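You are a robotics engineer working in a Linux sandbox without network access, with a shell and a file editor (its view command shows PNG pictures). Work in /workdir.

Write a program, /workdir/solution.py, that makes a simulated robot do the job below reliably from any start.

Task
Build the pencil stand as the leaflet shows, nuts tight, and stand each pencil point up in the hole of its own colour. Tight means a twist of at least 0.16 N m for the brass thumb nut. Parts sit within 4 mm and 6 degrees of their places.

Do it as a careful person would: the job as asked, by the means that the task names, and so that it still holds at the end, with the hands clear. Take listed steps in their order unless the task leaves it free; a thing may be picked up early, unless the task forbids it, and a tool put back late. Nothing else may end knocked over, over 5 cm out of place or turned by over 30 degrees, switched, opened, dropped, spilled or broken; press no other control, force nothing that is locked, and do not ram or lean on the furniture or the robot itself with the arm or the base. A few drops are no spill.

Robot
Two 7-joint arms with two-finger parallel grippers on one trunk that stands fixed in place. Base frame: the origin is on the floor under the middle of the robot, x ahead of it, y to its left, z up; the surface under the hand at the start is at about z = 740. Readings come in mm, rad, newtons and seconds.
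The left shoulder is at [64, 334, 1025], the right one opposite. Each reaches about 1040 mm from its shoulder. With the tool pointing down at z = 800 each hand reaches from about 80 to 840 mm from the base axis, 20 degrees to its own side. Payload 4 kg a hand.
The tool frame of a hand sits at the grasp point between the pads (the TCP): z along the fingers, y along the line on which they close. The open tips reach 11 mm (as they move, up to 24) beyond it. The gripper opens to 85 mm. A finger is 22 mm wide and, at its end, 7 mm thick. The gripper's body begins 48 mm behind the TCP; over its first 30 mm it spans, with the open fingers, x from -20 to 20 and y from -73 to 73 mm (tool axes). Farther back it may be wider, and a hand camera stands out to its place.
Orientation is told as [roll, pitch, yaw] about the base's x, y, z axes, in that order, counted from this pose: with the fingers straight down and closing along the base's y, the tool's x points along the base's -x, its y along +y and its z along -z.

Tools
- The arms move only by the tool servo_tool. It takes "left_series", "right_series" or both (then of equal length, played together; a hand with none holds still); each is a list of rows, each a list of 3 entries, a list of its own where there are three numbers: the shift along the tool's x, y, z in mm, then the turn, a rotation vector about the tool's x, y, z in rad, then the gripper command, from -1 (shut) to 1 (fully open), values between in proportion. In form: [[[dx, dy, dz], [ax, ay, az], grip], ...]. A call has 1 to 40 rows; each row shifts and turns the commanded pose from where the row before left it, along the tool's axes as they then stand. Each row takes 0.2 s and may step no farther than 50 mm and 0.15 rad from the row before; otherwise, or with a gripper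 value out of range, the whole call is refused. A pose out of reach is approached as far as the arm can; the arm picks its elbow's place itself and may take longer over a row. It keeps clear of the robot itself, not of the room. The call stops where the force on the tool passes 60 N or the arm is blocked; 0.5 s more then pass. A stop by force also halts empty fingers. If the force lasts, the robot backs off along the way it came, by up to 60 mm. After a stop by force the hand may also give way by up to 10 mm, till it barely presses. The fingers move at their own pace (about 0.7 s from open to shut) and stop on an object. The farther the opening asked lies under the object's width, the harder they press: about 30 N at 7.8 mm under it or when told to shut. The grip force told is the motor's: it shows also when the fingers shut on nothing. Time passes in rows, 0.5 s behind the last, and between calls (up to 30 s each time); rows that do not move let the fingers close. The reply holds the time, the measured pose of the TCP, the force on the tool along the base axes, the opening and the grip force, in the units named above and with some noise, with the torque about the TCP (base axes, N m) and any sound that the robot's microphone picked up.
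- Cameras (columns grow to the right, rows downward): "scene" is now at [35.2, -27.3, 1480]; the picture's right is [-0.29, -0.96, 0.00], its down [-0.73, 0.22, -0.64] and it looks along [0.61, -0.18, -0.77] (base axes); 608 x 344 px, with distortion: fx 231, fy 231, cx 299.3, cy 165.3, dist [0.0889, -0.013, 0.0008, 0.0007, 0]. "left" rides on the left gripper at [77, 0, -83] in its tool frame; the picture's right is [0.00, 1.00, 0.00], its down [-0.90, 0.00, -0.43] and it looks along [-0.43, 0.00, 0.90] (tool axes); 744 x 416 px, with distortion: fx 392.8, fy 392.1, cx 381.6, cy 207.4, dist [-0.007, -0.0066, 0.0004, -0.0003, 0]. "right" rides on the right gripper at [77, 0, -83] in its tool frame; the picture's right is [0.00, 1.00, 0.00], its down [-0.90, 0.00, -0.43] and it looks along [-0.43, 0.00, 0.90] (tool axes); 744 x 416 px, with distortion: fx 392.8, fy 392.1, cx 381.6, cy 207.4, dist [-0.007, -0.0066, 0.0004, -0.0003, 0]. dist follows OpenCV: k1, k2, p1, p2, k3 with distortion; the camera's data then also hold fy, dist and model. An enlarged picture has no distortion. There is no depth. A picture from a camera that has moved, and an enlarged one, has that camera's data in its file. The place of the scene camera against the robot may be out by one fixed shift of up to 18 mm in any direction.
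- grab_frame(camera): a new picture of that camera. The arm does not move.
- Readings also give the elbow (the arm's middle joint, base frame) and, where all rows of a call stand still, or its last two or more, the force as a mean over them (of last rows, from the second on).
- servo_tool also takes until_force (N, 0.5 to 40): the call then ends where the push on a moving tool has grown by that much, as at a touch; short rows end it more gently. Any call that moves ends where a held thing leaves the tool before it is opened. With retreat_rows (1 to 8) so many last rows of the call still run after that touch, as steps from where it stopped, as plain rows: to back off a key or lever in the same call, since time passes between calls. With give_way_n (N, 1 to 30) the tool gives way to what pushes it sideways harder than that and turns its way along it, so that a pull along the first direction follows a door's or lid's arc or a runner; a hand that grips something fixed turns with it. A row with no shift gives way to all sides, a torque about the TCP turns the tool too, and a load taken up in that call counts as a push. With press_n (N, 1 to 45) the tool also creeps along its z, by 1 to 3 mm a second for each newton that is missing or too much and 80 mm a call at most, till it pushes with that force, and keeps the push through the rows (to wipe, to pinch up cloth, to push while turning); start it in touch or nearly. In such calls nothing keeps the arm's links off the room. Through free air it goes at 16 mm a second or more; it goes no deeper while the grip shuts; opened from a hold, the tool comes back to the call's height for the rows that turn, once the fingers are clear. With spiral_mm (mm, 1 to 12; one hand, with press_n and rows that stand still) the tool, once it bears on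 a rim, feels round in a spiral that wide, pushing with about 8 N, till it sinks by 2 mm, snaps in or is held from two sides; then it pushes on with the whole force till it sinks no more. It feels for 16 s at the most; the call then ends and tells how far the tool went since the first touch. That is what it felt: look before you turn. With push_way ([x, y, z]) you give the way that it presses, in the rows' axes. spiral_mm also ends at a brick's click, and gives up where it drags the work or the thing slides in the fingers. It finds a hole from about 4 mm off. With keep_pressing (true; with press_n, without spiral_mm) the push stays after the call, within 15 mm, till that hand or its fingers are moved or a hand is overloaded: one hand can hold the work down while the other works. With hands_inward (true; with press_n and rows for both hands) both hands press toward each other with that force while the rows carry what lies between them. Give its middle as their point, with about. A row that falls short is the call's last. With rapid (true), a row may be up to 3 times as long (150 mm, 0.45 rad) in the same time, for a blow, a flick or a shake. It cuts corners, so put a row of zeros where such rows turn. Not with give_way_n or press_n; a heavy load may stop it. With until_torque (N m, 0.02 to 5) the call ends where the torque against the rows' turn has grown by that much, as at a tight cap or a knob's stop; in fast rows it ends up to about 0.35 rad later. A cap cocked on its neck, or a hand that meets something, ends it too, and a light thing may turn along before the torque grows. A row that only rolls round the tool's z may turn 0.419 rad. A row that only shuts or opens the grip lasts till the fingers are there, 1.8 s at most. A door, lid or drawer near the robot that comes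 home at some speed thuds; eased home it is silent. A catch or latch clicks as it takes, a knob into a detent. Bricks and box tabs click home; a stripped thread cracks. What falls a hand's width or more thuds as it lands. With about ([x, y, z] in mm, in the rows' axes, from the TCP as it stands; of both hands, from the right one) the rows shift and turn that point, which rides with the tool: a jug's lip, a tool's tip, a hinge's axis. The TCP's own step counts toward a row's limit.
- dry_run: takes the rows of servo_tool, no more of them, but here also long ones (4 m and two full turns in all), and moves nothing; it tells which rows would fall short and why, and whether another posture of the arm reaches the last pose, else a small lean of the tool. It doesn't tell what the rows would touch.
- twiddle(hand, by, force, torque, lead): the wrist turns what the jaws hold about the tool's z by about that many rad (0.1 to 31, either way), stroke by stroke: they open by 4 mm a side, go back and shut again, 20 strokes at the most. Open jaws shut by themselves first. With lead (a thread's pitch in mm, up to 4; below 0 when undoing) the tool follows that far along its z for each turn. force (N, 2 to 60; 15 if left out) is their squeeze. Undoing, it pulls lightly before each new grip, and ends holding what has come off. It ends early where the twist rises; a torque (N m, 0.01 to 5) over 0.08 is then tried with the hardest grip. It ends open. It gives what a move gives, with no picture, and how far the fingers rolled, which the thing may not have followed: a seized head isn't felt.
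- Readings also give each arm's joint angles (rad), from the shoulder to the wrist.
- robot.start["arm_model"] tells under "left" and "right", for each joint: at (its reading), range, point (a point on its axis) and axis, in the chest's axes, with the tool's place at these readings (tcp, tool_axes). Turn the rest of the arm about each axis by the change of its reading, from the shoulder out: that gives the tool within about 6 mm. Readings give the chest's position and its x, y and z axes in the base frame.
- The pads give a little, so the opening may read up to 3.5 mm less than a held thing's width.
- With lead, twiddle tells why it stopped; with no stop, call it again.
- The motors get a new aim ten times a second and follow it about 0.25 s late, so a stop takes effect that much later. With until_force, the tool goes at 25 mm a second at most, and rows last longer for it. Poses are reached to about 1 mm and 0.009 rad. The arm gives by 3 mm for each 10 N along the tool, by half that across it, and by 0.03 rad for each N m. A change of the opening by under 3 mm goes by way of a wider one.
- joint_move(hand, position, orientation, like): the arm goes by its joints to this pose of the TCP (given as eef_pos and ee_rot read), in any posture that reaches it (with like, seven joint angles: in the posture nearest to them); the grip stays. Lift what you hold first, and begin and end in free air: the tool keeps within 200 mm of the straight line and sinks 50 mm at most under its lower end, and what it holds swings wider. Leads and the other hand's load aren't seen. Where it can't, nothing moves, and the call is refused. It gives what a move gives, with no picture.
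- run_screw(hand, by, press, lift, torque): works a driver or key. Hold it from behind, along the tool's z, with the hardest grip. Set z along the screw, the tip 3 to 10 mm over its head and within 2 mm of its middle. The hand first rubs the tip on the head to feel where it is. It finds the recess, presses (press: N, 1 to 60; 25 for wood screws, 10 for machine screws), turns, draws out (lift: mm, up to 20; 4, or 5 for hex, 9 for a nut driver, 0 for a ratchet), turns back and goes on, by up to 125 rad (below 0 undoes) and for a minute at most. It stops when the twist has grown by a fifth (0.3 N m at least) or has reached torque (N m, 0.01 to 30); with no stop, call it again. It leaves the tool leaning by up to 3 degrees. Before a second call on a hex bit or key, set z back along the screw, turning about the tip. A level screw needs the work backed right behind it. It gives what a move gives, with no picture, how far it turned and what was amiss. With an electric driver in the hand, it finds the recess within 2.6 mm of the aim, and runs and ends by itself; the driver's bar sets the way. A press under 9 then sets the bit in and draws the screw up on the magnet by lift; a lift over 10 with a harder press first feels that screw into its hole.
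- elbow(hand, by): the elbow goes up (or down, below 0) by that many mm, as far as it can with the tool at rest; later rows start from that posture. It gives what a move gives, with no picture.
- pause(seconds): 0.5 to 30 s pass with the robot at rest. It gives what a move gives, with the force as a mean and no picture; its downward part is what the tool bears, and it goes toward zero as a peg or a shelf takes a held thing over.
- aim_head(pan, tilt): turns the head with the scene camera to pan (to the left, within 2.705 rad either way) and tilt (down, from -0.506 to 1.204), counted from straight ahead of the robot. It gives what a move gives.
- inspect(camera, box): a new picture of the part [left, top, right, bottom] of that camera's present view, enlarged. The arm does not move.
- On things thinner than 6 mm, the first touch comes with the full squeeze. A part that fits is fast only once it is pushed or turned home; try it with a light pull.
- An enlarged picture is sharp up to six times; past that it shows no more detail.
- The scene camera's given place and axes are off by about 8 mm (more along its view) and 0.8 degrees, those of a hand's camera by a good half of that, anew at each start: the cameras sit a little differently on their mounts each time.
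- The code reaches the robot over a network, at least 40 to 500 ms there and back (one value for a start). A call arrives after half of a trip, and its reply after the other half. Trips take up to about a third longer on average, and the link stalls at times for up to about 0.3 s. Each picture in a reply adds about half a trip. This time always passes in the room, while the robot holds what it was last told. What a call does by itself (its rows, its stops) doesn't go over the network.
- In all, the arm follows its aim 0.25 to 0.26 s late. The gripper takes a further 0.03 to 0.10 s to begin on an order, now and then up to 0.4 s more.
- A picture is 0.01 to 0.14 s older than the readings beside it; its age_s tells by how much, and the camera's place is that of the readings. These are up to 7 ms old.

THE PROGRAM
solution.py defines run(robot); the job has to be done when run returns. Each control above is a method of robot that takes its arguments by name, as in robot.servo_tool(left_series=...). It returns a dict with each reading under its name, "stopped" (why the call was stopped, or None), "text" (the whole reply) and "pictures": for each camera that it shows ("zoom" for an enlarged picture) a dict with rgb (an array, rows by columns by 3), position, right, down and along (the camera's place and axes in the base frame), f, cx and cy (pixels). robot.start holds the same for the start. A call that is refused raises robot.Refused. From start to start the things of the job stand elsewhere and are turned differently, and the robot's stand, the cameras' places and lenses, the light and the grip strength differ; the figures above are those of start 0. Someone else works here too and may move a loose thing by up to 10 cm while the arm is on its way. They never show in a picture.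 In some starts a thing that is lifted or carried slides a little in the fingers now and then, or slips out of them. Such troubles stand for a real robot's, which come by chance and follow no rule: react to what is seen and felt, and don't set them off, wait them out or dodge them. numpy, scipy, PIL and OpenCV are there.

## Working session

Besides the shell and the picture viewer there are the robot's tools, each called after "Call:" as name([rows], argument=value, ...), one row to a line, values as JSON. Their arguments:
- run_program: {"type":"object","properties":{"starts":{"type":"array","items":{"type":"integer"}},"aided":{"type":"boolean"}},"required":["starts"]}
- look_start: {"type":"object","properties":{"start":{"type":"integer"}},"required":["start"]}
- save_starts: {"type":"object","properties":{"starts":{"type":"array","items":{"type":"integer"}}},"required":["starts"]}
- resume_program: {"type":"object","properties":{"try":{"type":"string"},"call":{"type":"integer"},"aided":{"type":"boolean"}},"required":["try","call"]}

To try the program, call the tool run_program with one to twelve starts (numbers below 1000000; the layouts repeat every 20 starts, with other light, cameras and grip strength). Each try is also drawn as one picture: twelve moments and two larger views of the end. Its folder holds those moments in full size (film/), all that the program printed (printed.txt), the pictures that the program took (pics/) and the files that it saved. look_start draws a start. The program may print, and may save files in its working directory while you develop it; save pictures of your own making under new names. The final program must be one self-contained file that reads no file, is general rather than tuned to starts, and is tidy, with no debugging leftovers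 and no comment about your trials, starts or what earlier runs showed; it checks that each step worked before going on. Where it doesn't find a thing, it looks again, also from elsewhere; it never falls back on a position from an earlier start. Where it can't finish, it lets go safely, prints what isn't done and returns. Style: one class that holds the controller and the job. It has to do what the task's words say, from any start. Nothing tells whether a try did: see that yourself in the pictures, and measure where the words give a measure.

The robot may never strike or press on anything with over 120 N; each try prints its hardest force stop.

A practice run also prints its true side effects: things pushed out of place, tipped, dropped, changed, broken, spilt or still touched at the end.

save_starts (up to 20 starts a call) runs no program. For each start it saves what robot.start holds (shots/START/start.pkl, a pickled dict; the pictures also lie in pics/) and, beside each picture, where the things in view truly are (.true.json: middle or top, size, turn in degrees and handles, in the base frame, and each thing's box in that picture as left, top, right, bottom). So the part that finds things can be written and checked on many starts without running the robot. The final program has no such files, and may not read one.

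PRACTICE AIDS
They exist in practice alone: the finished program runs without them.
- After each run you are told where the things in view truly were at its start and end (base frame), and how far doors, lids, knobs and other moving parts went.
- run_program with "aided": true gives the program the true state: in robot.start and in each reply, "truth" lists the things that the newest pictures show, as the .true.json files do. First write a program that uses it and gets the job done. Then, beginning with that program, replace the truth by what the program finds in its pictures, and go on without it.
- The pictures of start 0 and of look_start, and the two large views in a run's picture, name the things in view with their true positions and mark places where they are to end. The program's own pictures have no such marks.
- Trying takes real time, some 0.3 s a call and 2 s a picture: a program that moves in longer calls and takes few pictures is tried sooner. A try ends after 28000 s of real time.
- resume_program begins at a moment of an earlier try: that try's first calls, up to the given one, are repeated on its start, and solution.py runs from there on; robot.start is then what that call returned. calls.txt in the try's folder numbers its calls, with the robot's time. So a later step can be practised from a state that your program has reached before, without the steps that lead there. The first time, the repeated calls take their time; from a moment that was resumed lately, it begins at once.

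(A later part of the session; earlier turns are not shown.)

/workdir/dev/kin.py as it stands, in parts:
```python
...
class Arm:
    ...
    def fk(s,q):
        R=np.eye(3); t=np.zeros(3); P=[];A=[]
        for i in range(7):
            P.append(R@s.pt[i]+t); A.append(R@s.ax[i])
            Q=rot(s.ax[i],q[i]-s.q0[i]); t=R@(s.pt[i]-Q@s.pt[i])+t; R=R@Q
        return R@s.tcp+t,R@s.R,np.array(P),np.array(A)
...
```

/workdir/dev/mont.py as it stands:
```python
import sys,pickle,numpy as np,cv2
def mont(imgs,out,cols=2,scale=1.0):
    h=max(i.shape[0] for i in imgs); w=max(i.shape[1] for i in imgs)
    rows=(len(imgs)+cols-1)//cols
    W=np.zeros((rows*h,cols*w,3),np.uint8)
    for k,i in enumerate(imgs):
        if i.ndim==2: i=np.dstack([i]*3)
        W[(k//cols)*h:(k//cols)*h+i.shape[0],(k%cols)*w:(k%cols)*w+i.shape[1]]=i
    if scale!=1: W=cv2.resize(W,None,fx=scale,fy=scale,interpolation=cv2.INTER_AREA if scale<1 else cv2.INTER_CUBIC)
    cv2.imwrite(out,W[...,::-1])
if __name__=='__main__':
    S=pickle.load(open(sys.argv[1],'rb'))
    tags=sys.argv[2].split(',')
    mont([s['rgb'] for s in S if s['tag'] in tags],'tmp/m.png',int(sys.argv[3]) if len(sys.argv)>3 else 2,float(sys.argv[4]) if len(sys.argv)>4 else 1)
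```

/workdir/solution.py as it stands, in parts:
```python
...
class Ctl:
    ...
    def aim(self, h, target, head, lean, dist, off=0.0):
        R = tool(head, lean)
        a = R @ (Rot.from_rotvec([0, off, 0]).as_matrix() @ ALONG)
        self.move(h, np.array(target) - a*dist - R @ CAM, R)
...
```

View /workdir/tmp/m.png

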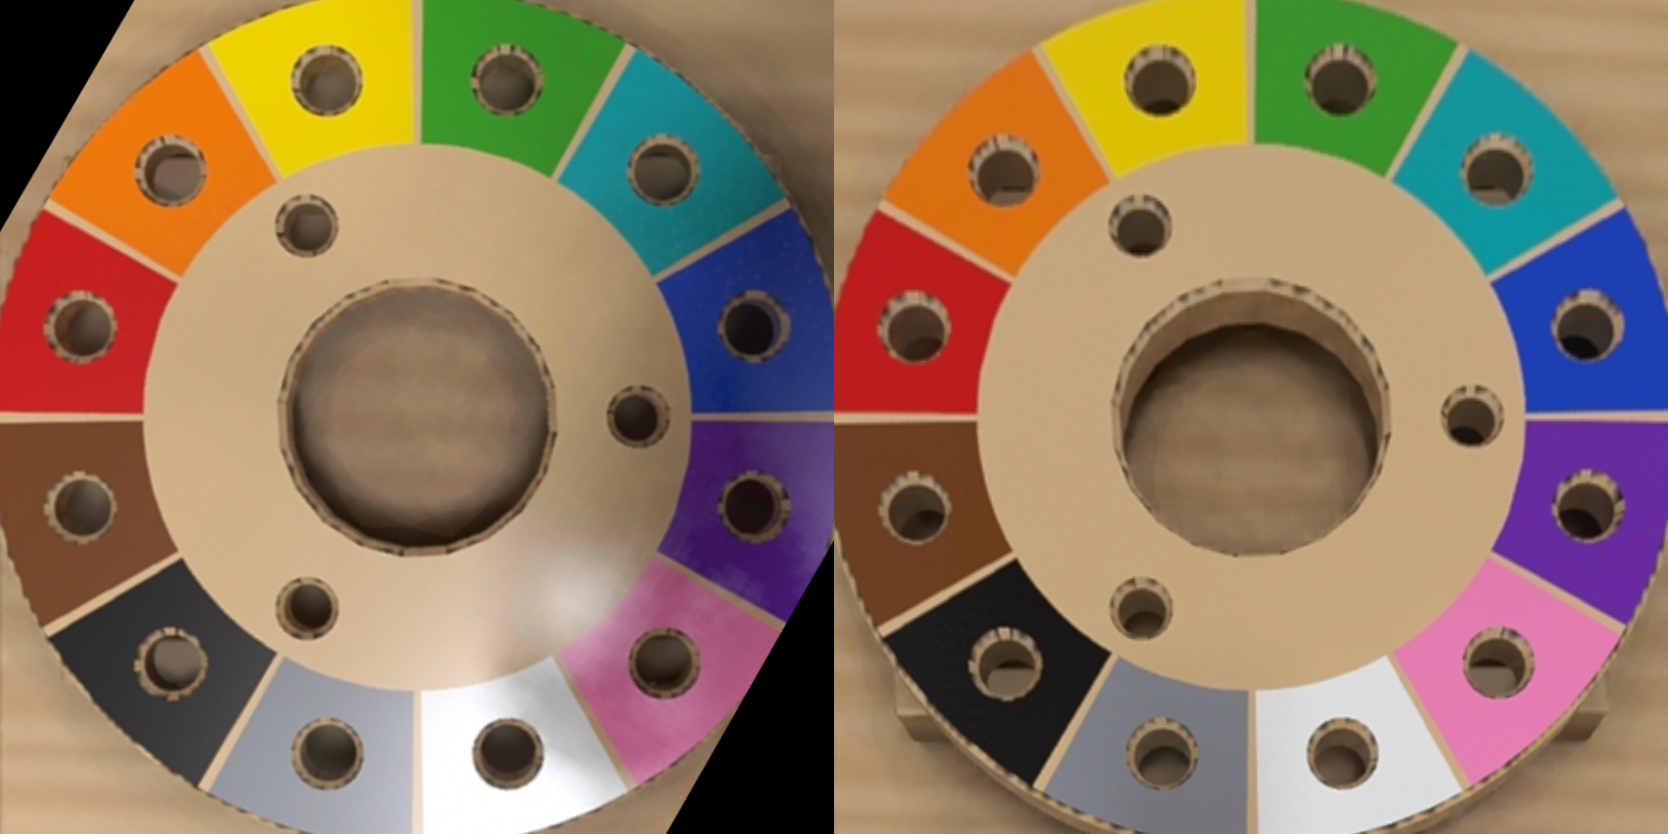

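```bash
cd /workdir
cat > dev/p1_geom.py <<'EOF'
import math
from types import SimpleNamespace as Item

import cv2
import numpy as np
from scipy.optimize import least_squares, minimize
from scipy.spatial.transform import Rotation

rad = math.radians
UP = np.array([0.0, 0.0, 1.0])
HANDS = ("left", "right")
TABLE = 740.0
UPPER_ARM, FOREARM, WRIST = 420.8, 314.5, 309.5
CAMERA_AT = np.array([77.0, 0.0, -83.0])


def unit(v):
    v = np.asarray(v, float)
    return v / np.maximum(np.linalg.norm(v, axis=-1, keepdims=True), 1e-9)


def norm(v):
    return float(np.linalg.norm(v))


def wrap(angle, period=2 * math.pi):
    return (angle + period / 2) % period - period / 2


def level(angle):
    return np.array([math.cos(angle), math.sin(angle), 0.0])


def bearing(v):
    return math.atan2(v[1], v[0])


def turn(rotvec):
    return cv2.Rodrigues(np.array(rotvec, float))[0]


def turn_of(R):
    return Rotation.from_matrix(R).as_rotvec()


def swing(a, b):
    """The rotation vector of the shortest turn that takes direction a to b."""
    axis = np.cross(a, b)
    return unit(axis) * math.atan2(norm(axis), np.dot(a, b))


def tool_axes(heading, lean=0.0):
    """Fingers down with the camera toward heading, then the tips swung that way by lean."""
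    x = level(heading) * math.cos(lean) + UP * math.sin(lean)
    z = level(heading) * math.sin(lean) - UP * math.cos(lean)
    return np.c_[x, np.cross(z, x), z]


def posture(shoulder, p, R):
    """With the elbow up: the wrist's distance, its bend, and the roll of the last joint."""
    span = p - WRIST * R[:, 2] - shoulder
    d = norm(span)
    side = unit(np.cross(UP, span))
    drop = math.acos(np.clip((FOREARM ** 2 + d * d - UPPER_ARM ** 2) / (2 * FOREARM * d), -1, 1))
    bend = swing(turn(side * drop) @ span / d, R[:, 2])
    return d, norm(bend), math.atan2(bend @ R[:, 0], -bend @ R[:, 1])
EOF
cat > tmp/t.py <<'EOF'
import sys; sys.path.insert(0,'dev')
from p1_geom import *
from kin import Arm
import pickle
st=pickle.load(open('shots/0/start.pkl','rb'))
for h,sh in (('right',[61,-332,1025]),('left',[61,332,1025])):
    a=Arm(st,h)
    for q in ([0.145,0.562,-0.182,1.424,0.106,1.169,-0.48],[0.3,0.5,0,1.4,0,1.2,1.0],[0.3,0.5,0,1.4,0.5,1.2,1.0],st[h+'_joint angles']):
        p,R=a.fk(np.array(q))[:2]; print(h,q,np.round(posture(np.array(sh),p,R),3))
EOF
python3 tmp/t.py
```

```text
right [0.145, 0.562, -0.182, 1.424, 0.106, 1.169, -0.48] [ 5.5921e+02  1.1640e+00 -4.0100e-01]
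right [0.3, 0.5, 0, 1.4, 0, 1.2, 1.0] [566.105   1.199   0.993]
right [0.3, 0.5, 0, 1.4, 0.5, 1.2, 1.0] [565.961   1.202   0.993]
right [0.206, 0.41, 0.918, 1.361, -0.323, 1.525, -2.456] [579.063   1.471  -2.766]
left [0.145, 0.562, -0.182, 1.424, 0.106, 1.169, -0.48] [5.59227e+02 1.16400e+00 4.01000e-01]
left [0.3, 0.5, 0, 1.4, 0, 1.2, 1.0] [566.073   1.199  -0.993]
left [0.3, 0.5, 0, 1.4, 0.5, 1.2, 1.0] [565.941   1.202  -0.993]
left [0.737, 0.353, -0.075, 1.463, 0.026, 1.325, 2.328] [551.704   1.325  -2.345]
```

```bash
cd /workdir; cat > dev/ctl0.py <<'EOF'

import pickle
class Ctl:
    def __init__(self, robot):
        self.robot = robot
        self.now = robot.start
        self.aim = {h: self.pose(h) for h in HANDS}
        self.gap = {h: 85.0 for h in HANDS}
        chest = np.array(robot.start["chest position"])
        self.shoulder = {h: chest + np.r_[robot.start["arm_model"][h]["point"][0][:2], robot.start["arm_model"][h]["point"][1][2]] for h in HANDS}
        self.shots = []

    def pose(self, hand):
        R = Rotation.from_euler("xyz", self.now[hand + "_ee_rot"]).as_matrix() @ np.diag([-1.0, 1.0, -1.0])
        return np.array(self.now[hand + "_eef_pos"], float), R

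    def rows(self, hand, waypoints, step=48.0):
        p0, R0 = self.aim[hand]
        roll = self.now[hand + "_joint angles"][6] * (1 if hand == "right" else -1)
        grip = self.gap[hand] / 42.5 - 1
        rows = []
        for p1, R1 in waypoints:
            p1 = np.array(p1, float)
            tilt = swing(R0[:, 2], R1[:, 2])
            twist = turn_of((turn(tilt) @ R0).T @ R1)[2]
            track = [posture(self.shoulder[hand], p0 + s * (p1 - p0), turn(s * tilt) @ R0) for s in np.linspace(0, 1, 12)]
            rolls = np.unwrap([t[2] for t in track])
            roll += rolls[-1] - rolls[0] - twist
            if abs(roll) > math.pi and min(t[1] for t in track) > 0.15:
                twist += math.copysign(2 * math.pi, roll)
                roll = wrap(roll)
            if norm(tilt) < 0.02:
                n = max(abs(twist) / 0.4, 1)
            else:
                n = math.hypot(norm(tilt), twist) / 0.145
            n = math.ceil(max(n, norm(p1 - p0) / step))
            A = R0
            if norm(tilt) < 0.02 and abs(twist) / n > 0.14:
                rows.append([[0, 0, 0], (A.T @ tilt).tolist(), grip])
                A = R0 = turn(tilt) @ A
                tilt = np.zeros(3)
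            for k in range(1, n + 1):
                B = turn(tilt * k / n) @ R0 @ turn([0, 0, twist * k / n])
                rows.append([(A.T @ (p1 - p0) / n).tolist(), np.round(turn_of(A.T @ B), 7).tolist(), grip])
                A = B
            p0, R0 = p1, R1
        self.aim[hand] = (p0, R0)
        return rows

    def go(self, step=48.0, **ways):
        series = {h: self.rows(h, w, step) for h, w in ways.items()}
        n = max(len(s) for s in series.values())
        for s in series.values():
            s += [[[0, 0, 0], [0, 0, 0], s[-1][2]]] * (n - len(s))
        for i in range(0, n, 40):
            self.now = self.robot.servo_tool(**{h + "_series": s[i:i + 40] for h, s in series.items()})
        for h in ways:
            (p, R), (q, Q) = self.aim[h], self.pose(h)
            e = turn_of(Q @ R.T)
            short = [v for k, v in self.now.items() if "out of reach" in k]
            if norm(q - p) > 4 or norm(e) > 0.02 or self.now["stopped"] or short:
                print(h, p.round(), q, e.round(3), self.now["stopped"], short, self.now["time"])
            if norm(q - p) > 6 or norm(e) > 0.03 or self.now["stopped"] or short:
                self.aim[h] = (q, Q)
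            else:
                self.aim[h] = (p + 0.5 * (q - p), turn(0.3 * e) @ R)

    def viewpoint(self, target, R, dist, off=rad(6)):
        return np.array(target) - R @ (CAMERA_AT + dist * np.array([-math.sin(rad(25.5) - off), 0, math.cos(rad(25.5) - off)])), R

    def shot(self, cam, tag, box=None):
        w, h = (608, 344) if cam == 'scene' else (744, 416)
        r = self.robot.inspect(camera=cam, box=box or [0, 0, w, h])
        p = dict(r['pictures']['zoom']); p['tag'] = tag; p['cam'] = cam
        p['read'] = {k: v for k, v in self.now.items() if k not in ('pictures', 'text', 'truth')}
        self.shots.append(p)
        return p

    def zoom(self, cam, target, radius):
        s = self.robot.start['pictures'][cam]
        p, R = self.pose(cam)
        q = R.T @ (np.array(target) - p) - CAMERA_AT
        q = np.array([q[1], -0.903 * q[0] - 0.43 * q[2], -0.43 * q[0] + 0.903 * q[2]])
        u, v, r = s['cx'] + s['f'] * q[0] / q[2], s['cy'] + s['f'] * q[1] / q[2], s['f'] * radius / q[2]
        r = min(r, 207); ru = r * 744 / 416
        u, v = np.clip(u, ru, 744 - ru), np.clip(v, r, 416 - r)
        return [int(u - ru), int(v - r), int(u + ru), int(v + r)]
EOF
cat dev/p1_geom.py dev/ctl0.py > solution.py; cat >> solution.py <<'EOF'

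def run(robot):
    c = Ctl(robot)
    T = {t['name']: np.array(t['centre']) for t in robot.start['truth']}
    try:
        robot.servo_tool(right_series=[[[0, 0, -5], [0, 0, -0.3], 1]]); c.now = robot.servo_tool(right_series=[[[0, 0, 5], [0, 0, 0.3], 1]])
    except robot.Refused as e:
        print('refused', e)
    c.go(left=[([450, 150, 1060], tool_axes(rad(-20)))], right=[([480, -330, 1060], tool_axes(0))])
    c.go(left=[([500, 120, 1070], tool_axes(rad(-20), rad(25)))], right=[([500, -260, 1070], tool_axes(0, rad(25)))])
    c.shot('left', 'wide'); c.shot('right', 'wide')
    c.go(left=[([650, 80, 1010], tool_axes(rad(-10), rad(15)))], right=[([680, -240, 1010], tool_axes(0, rad(15)))])
    c.shot('left', 'wide'); c.shot('right', 'wide')
    r = robot.grab_frame(camera='scene'); T.update({t['name']: np.array(t['centre']) for t in r['truth']})
    B = np.r_[T['stone stand base'][:2], 765]; G = np.r_[T['colour wheel ring'][:2], 768]
    def views(h, P, tag):
        a = bearing(P - c.shoulder[h])
        for head, lean, d in ((-90, 40, 240), (0, 0, 300), (90, 40, 240)):
            c.go(**{h: [c.viewpoint(P, tool_axes(a + rad(head), rad(lean)), d)]})
            c.shot(h, tag, c.zoom(h, P, 80))
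    c.go(left=[([480, 350, 1000], tool_axes(rad(-20), rad(15)))])
    views('right', B, 'base')
    P = (T['lake teal pencil'] + T['lotus pink pencil']) / 2
    c.go(right=[c.viewpoint(P, tool_axes(0, 0), 300)]); c.shot('right', 'tray')
    c.go(right=[c.viewpoint(P, tool_axes(0, rad(45)), 300)]); c.shot('right', 'tray')
    c.go(right=[([500, -560, 1000], tool_axes(0))])
    views('left', G, 'ring')
    c.go(left=[c.viewpoint(B, tool_axes(bearing(B - c.shoulder['left']), rad(50)), 300)])
    c.shot('left', 'basel', c.zoom('left', B, 80))
    pickle.dump(c.shots, open('shots.pkl', 'wb'))
    print(c.now['time'])
EOF
```

```text
(no output)
```

Call:
run_program(starts=[0,13], aided=true)

```text
start 0: the program crashed; ended at 1 s after 2 calls; force stops 0; side effects: none; picture: runs/008_start0/film.png
truly, at the start (base frame, mm): stone stand base middle [612.0, -211.0, 786.0], turned -90.0 degrees; walnut spacer middle [656.0, 45.0, 773.0], turned 45.0 degrees; walnut spacer middle [766.0, -34.0, 765.0], turned -28.0 degrees; walnut spacer middle [650.0, -94.0, 765.0], turned -180.0 degrees; colour wheel ring middle [630.0, 168.0, 764.0], turned -15.0 degrees; teal brush cup middle [796.0, 99.0, 782.0], turned 91.0 degrees; signal red pencil middle [681.0, -507.0, 760.0], turned 175.0 degrees; bright orange pencil middle [694.0, -383.0, 760.0], turned 175.0 degrees; canary yellow pencil middle [679.0, -582.0, 760.0], turned -5.0 degrees; meadow green pencil middle [688.0, -433.0, 760.0], turned 175.0 degrees; lake teal pencil middle [699.0, -333.0, 760.0], turned 175.0 degrees; true blue pencil middle [683.0, -533.0, 760.0], turned -5.0 degrees; royal purple pencil middle [686.0, -458.0, 760.0], turned 175.0 degrees; lotus pink pencil middle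 [675.0, -607.0, 760.0], turned 175.0 degrees; chalk white pencil middle [694.0, -408.0, 760.0], turned 175.0 degrees; mist grey pencil middle [677.0, -557.0, 760.0], turned 175.0 degrees
truly, at the end (base frame, mm): stone stand base middle [612.0, -211.0, 786.0], turned -90.0 degrees; walnut spacer middle [656.0, 45.0, 773.0], turned 45.0 degrees; walnut spacer middle [766.0, -34.0, 765.0], turned -28.0 degrees; walnut spacer middle [650.0, -94.0, 765.0], turned -180.0 degrees; colour wheel ring middle [630.0, 168.0, 764.0], turned -15.0 degrees; teal brush cup middle [796.0, 99.0, 782.0], turned 91.0 degrees; signal red pencil middle [681.0, -507.0, 760.0], turned 175.0 degrees; bright orange pencil middle [694.0, -383.0, 760.0], turned 175.0 degrees; canary yellow pencil middle [679.0, -582.0, 760.0], turned -5.0 degrees; meadow green pencil middle [688.0, -433.0, 760.0], turned 175.0 degrees; lake teal pencil middle [699.0, -333.0, 760.0], turned 175.0 degrees; true blue pencil middle [683.0, -533.0, 760.0], turned -5.0 degrees; royal purple pencil middle [686.0, -458.0, 760.0], turned 175.0 degrees; lotus pink pencil middle [675.0, -607.0, 760.0], turned 175.0 degrees; chalk white pencil middle [694.0, -408.0, 760.0], turned 175.0 degrees; mist grey pencil middle [677.0, -557.0, 760.0], turned 175.0 degrees
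refused row 1 steps farther than a row can; nothing moved
Traceback (most recent call last):
  File "solution.py", line 162, in run
    c.go(left=[([450, 150, 1060], tool_axes(rad(-20)))], right=[([480, -330, 1060], tool_axes(0))])
    ~~~~^^^^^^^^^^^^^^^^^^^^^^^^^^^^^^^^^^^^^^^^^^^^^^^^^^^^^^^^^^^^^^^^^^^^^^^^^^^^^^^^^^^^^^^^^^^
  File "solution.py", line 122, in go
    self.now = self.robot.servo_tool(**{h + "_series": s[i:i + 40] for h, s in series.items()})
               ~~~~~~~~~~~~~~~~~~~~~^^^^^^^^^^^^^^^^^^^^^^^^^^^^^^^^^^^^^^^^^^^^^^^^^^^^^^^^^^^
Refused: row 2 steps farther than a row can; nothing moved

start 13: the program crashed; ended at 1 s after 2 calls; force stops 0; side effects: none; picture: runs/008_start13/film.png
truly, at the start (base frame, mm): stone stand base middle [656.0, -305.0, 786.0], turned -166.0 degrees; walnut spacer middle [508.0, -346.0, 765.0], turned 116.0 degrees; walnut spacer middle [719.0, -121.0, 765.0], turned 120.0 degrees; walnut spacer middle [563.0, -135.0, 773.0], turned 160.0 degrees; colour wheel ring middle [588.0, 60.0, 764.0], turned -15.0 degrees; teal brush cup middle [446.0, -166.0, 782.0], turned -18.0 degrees; signal red pencil middle [618.0, -627.0, 760.0], turned 177.0 degrees; bright orange pencil middle [625.0, -502.0, 760.0], turned 177.0 degrees; canary yellow pencil middle [618.0, -702.0, 760.0], turned -3.0 degrees; meadow green pencil middle [621.0, -552.0, 760.0], turned 177.0 degrees; lake teal pencil middle [627.0, -452.0, 760.0], turned 177.0 degrees; true blue pencil middle [620.0, -652.0, 760.0], turned -3.0 degrees; royal purple pencil middle [620.0, -577.0, 760.0], turned 177.0 degrees; lotus pink pencil middle [615.0, -727.0, 760.0], turned 177.0 degrees; chalk white pencil middle [626.0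, -527.0, 760.0], turned 177.0 degrees; mist grey pencil middle [615.0, -677.0, 760.0], turned 177.0 degrees
truly, at the end (base frame, mm): stone stand base middle [656.0, -305.0, 786.0], turned -166.0 degrees; walnut spacer middle [508.0, -346.0, 765.0], turned 116.0 degrees; walnut spacer middle [719.0, -121.0, 765.0], turned 120.0 degrees; walnut spacer middle [563.0, -135.0, 773.0], turned 160.0 degrees; colour wheel ring middle [588.0, 60.0, 764.0], turned -15.0 degrees; teal brush cup middle [446.0, -166.0, 782.0], turned -18.0 degrees; signal red pencil middle [618.0, -627.0, 760.0], turned 177.0 degrees; bright orange pencil middle [625.0, -502.0, 760.0], turned 177.0 degrees; canary yellow pencil middle [618.0, -702.0, 760.0], turned -3.0 degrees; meadow green pencil middle [621.0, -552.0, 760.0], turned 177.0 degrees; lake teal pencil middle [627.0, -452.0, 760.0], turned 177.0 degrees; true blue pencil middle [620.0, -652.0, 760.0], turned -3.0 degrees; royal purple pencil middle [620.0, -577.0, 760.0], turned 177.0 degrees; lotus pink pencil middle [615.0, -727.0, 760.0], turned 177.0 degrees; chalk white pencil middle [626.0, -527.0, 760.0], turned 177.0 degrees; mist grey pencil middle [615.0, -677.0, 760.0], turned 177.0 degrees
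refused row 1 steps farther than a row can; nothing moved
Traceback (most recent call last):
  File "solution.py", line 162, in run
    c.go(left=[([450, 150, 1060], tool_axes(rad(-20)))], right=[([480, -330, 1060], tool_axes(0))])
    ~~~~^^^^^^^^^^^^^^^^^^^^^^^^^^^^^^^^^^^^^^^^^^^^^^^^^^^^^^^^^^^^^^^^^^^^^^^^^^^^^^^^^^^^^^^^^^^
  File "solution.py", line 122, in go
    self.now = self.robot.servo_tool(**{h + "_series": s[i:i + 40] for h, s in series.items()})
               ~~~~~~~~~~~~~~~~~~~~~^^^^^^^^^^^^^^^^^^^^^^^^^^^^^^^^^^^^^^^^^^^^^^^^^^^^^^^^^^^
Refused: row 2 steps farther than a row can; nothing moved
```

```bash
cd /workdir; ls runs
```

```text
002_start7
003_start0
004_start1
005_start1
006_start0
007_start0
008_start0
008_start13
```

```bash
cd /workdir; python3 - <<'EOF'
s=open('dev/ctl0.py').read()
a=s.index("            if norm(tilt) < 0.02:\n"); b=s.index("            for k in range(1, n + 1):")
s=s[:a]+'''            n = math.ceil(max(norm(tilt) / 0.14, norm(p1 - p0) / step, 1))
            spare = abs(twist) - math.sqrt((0.145 * n) ** 2 - norm(tilt) ** 2)
            if spare > 0:
                count = math.ceil(spare / 0.41)
                spare = math.copysign(spare, twist)
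                rows += [[[0, 0, 0], [0, 0, spare / count], grip]] * count
                R0, twist = R0 @ turn([0, 0, spare]), twist - spare
            A = R0
'''+s[b:]
open('dev/ctl0.py','w').write(s)
t=open('solution.py').read(); t=t[t.index('def run(robot)'):]
a=t.index("    try:"); b=t.index("    c.go(left=[([450")
open('dev/survey_run.py','w').write('\n'+t[:a]+t[b:])
EOF
cat dev/p1_geom.py dev/ctl0.py dev/survey_run.py > solution.py
```

```text
(no output)
```

Call:
run_program(starts=[15,14], aided=true)

```text
start 15: the program ran to its end; ended at 47 s after 28 calls; force stops 0; side effects: none; picture: runs/009_start15/film.png
truly, at the start (base frame, mm): stone stand base middle [670.0, -212.0, 786.0], turned 87.0 degrees; walnut spacer middle [458.0, -184.0, 765.0], turned 58.0 degrees; walnut spacer middle [455.0, -109.0, 765.0], turned 44.0 degrees; walnut spacer middle [451.0, -17.0, 765.0], turned -45.0 degrees; colour wheel ring middle [588.0, 160.0, 764.0], turned -15.0 degrees; teal brush cup middle [655.0, -117.0, 776.0], turned -49.0 degrees; signal red pencil middle [606.0, -532.0, 760.0], turned 174.0 degrees; bright orange pencil middle [621.0, -408.0, 760.0], turned 174.0 degrees; canary yellow pencil middle [603.0, -608.0, 760.0], turned -6.0 degrees; meadow green pencil middle [614.0, -458.0, 760.0], turned 174.0 degrees; lake teal pencil middle [626.0, -359.0, 760.0], turned 174.0 degrees; true blue pencil middle [608.0, -558.0, 760.0], turned -6.0 degrees; royal purple pencil middle [611.0, -483.0, 760.0], turned 174.0 degrees; lotus pink pencil middle [598.0, -632.0, 760.0], turned 174.0 degrees; chalk white pencil middle [621.0, -433.0, 760.0], turned 174.0 degrees; mist grey pencil middle [601.0, -582.0, 760.0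], turned 174.0 degrees
truly, at the end (base frame, mm): stone stand base middle [670.0, -212.0, 786.0], turned 87.0 degrees; walnut spacer middle [458.0, -184.0, 765.0], turned 58.0 degrees; walnut spacer middle [455.0, -109.0, 765.0], turned 44.0 degrees; walnut spacer middle [451.0, -17.0, 765.0], turned -45.0 degrees; colour wheel ring middle [588.0, 160.0, 764.0], turned -15.0 degrees; teal brush cup middle [655.0, -117.0, 776.0], turned -49.0 degrees; signal red pencil middle [606.0, -532.0, 760.0], turned 174.0 degrees; bright orange pencil middle [621.0, -408.0, 760.0], turned 174.0 degrees; canary yellow pencil middle [603.0, -608.0, 760.0], turned -6.0 degrees; meadow green pencil middle [614.0, -458.0, 760.0], turned 174.0 degrees; lake teal pencil middle [626.0, -359.0, 760.0], turned 174.0 degrees; true blue pencil middle [608.0, -558.0, 760.0], turned -6.0 degrees; royal purple pencil middle [611.0, -483.0, 760.0], turned 174.0 degrees; lotus pink pencil middle [598.0, -632.0, 760.0], turned 174.0 degrees; chalk white pencil middle [621.0, -433.0, 760.0], turned 174.0 degrees; mist grey pencil middle [601.0, -582.0, 760.0], turned 174.0 degrees
right [ 500. -260. 1070.] [ 503.  -258.1 1072.1] [-0.002  0.001 -0.   ] None [] 5.3
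left [610. 153. 968.] [611.3 157.2 968.5] [0.003 0.003 0.004] None [] 40.0
47.0

start 14: the program ran to its end; ended at 44 s after 28 calls; force stops 0; side effects: none; picture: runs/009_start14/film.png
truly, at the start (base frame, mm): stone stand base middle [502.0, -199.0, 786.0], turned 86.0 degrees; walnut spacer middle [494.0, 117.0, 765.0], turned 86.0 degrees; walnut spacer middle [446.0, 25.0, 765.0], turned 159.0 degrees; walnut spacer middle [633.0, -198.0, 765.0], turned 161.0 degrees; colour wheel ring middle [638.0, 160.0, 764.0], turned -15.0 degrees; teal brush cup middle [768.0, -179.0, 782.0], turned 2.0 degrees; signal red pencil middle [677.0, -530.0, 760.0], turned -177.0 degrees; bright orange pencil middle [672.0, -405.0, 760.0], turned -177.0 degrees; canary yellow pencil middle [685.0, -604.0, 760.0], turned 3.0 degrees; meadow green pencil middle [673.0, -455.0, 760.0], turned -177.0 degrees; lake teal pencil middle [669.0, -355.0, 760.0], turned -177.0 degrees; true blue pencil middle [683.0, -555.0, 760.0], turned 3.0 degrees; royal purple pencil middle [674.0, -480.0, 760.0], turned -177.0 degrees; lotus pink pencil middle [685.0, -630.0, 760.0], turned -177.0 degrees; chalk white pencil middle [675.0, -430.0, 760.0], turned -177.0 degrees; mist grey pencil middle [680.0, -580.0, 760.0], turned -177.0 degrees
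truly, at the end (base frame, mm): stone stand base middle [502.0, -199.0, 786.0], turned 86.0 degrees; walnut spacer middle [494.0, 117.0, 765.0], turned 86.0 degrees; walnut spacer middle [446.0, 25.0, 765.0], turned 159.0 degrees; walnut spacer middle [633.0, -198.0, 765.0], turned 161.0 degrees; colour wheel ring middle [638.0, 160.0, 764.0], turned -15.0 degrees; teal brush cup middle [768.0, -179.0, 782.0], turned 2.0 degrees; signal red pencil middle [677.0, -530.0, 760.0], turned -177.0 degrees; bright orange pencil middle [672.0, -405.0, 760.0], turned -177.0 degrees; canary yellow pencil middle [685.0, -604.0, 760.0], turned 3.0 degrees; meadow green pencil middle [673.0, -455.0, 760.0], turned -177.0 degrees; lake teal pencil middle [669.0, -355.0, 760.0], turned -177.0 degrees; true blue pencil middle [683.0, -555.0, 760.0], turned 3.0 degrees; royal purple pencil middle [674.0, -480.0, 760.0], turned -177.0 degrees; lotus pink pencil middle [685.0, -630.0, 760.0], turned -177.0 degrees; chalk white pencil middle [675.0, -430.0, 760.0], turned -177.0 degrees; mist grey pencil middle [680.0, -580.0, 760.0], turned -177.0 degrees
43.6
```

```bash
cd /workdir; python3 dev/mont.py runs/009_start15/shots.pkl wide,base,tray,ring,basel 3 0.7
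```

```text
(no output)
```

View /workdir/tmp/m.png

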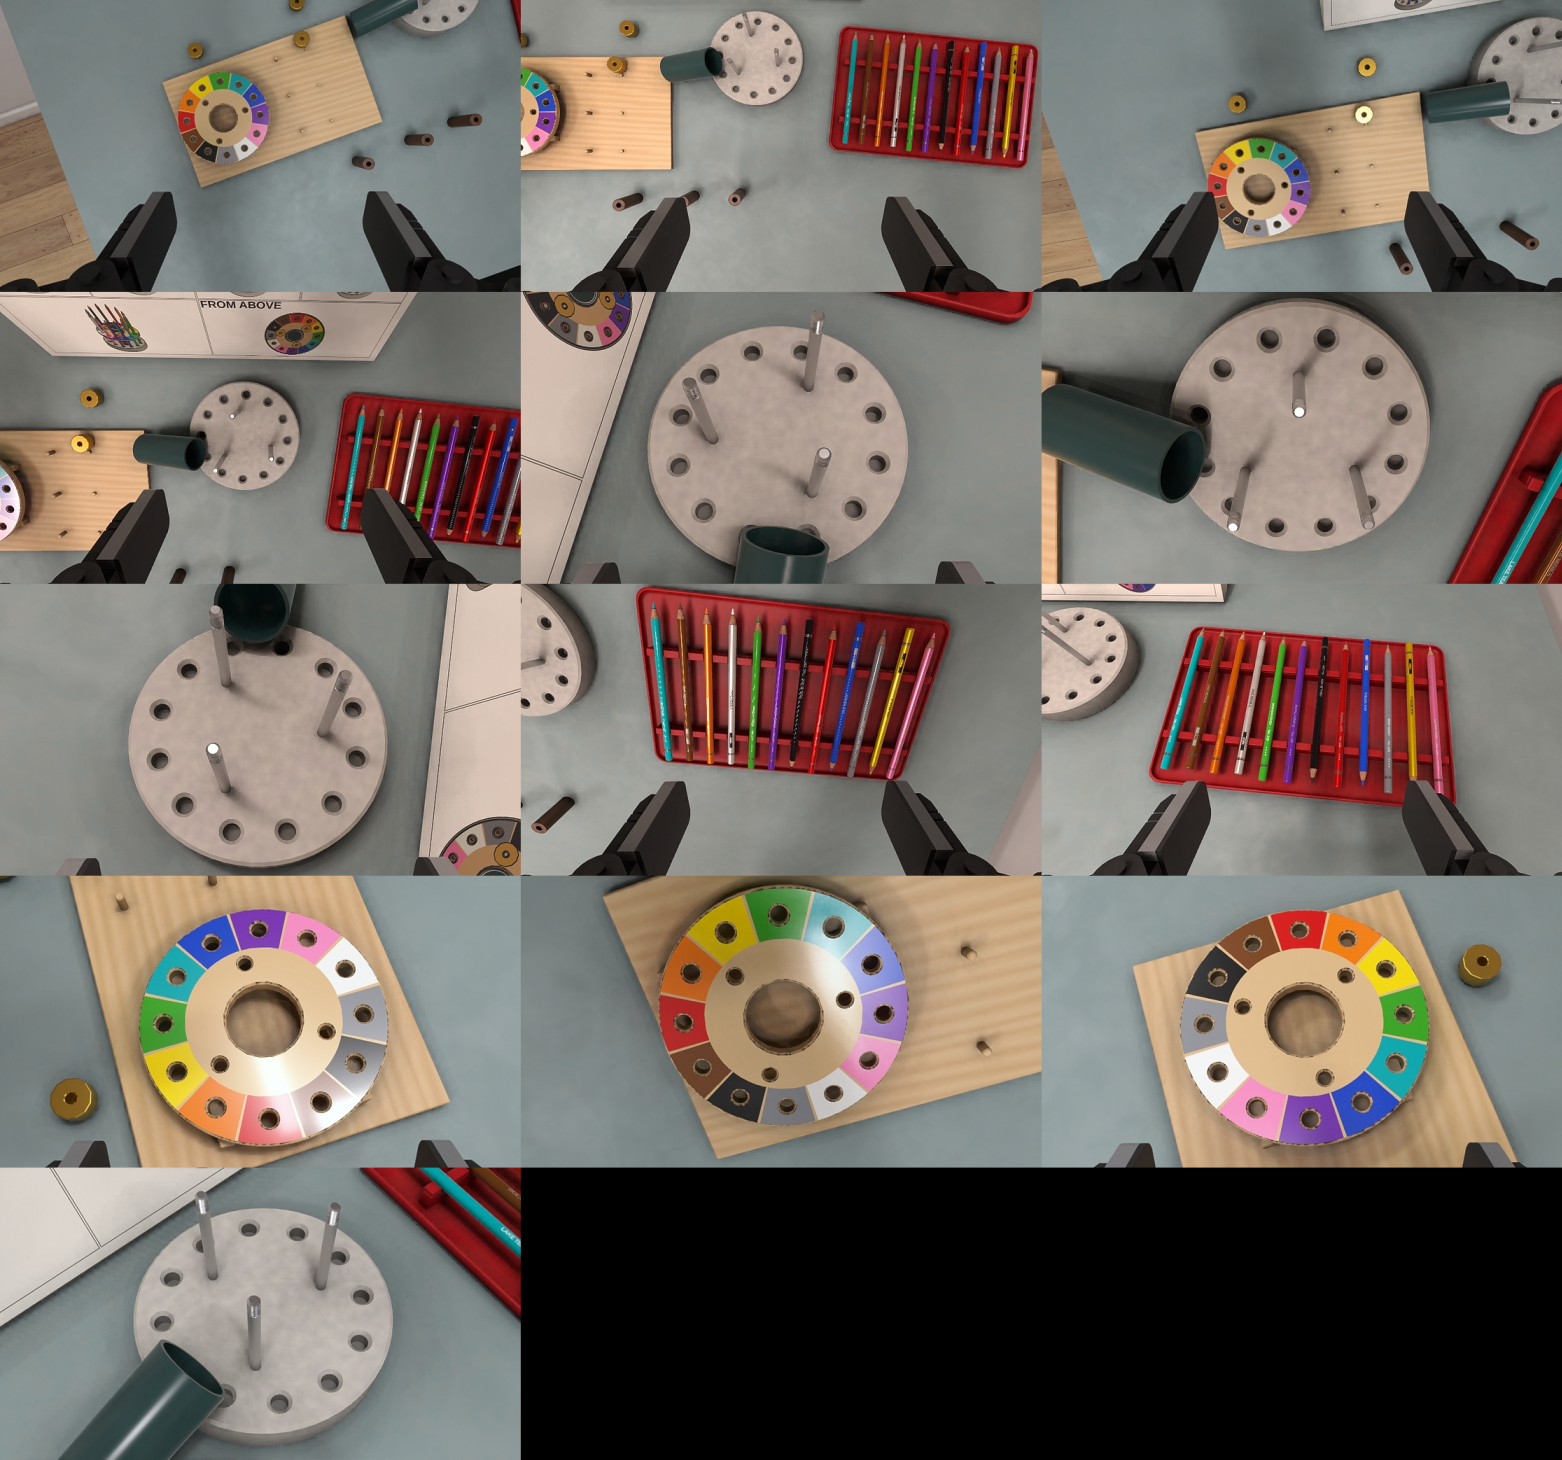

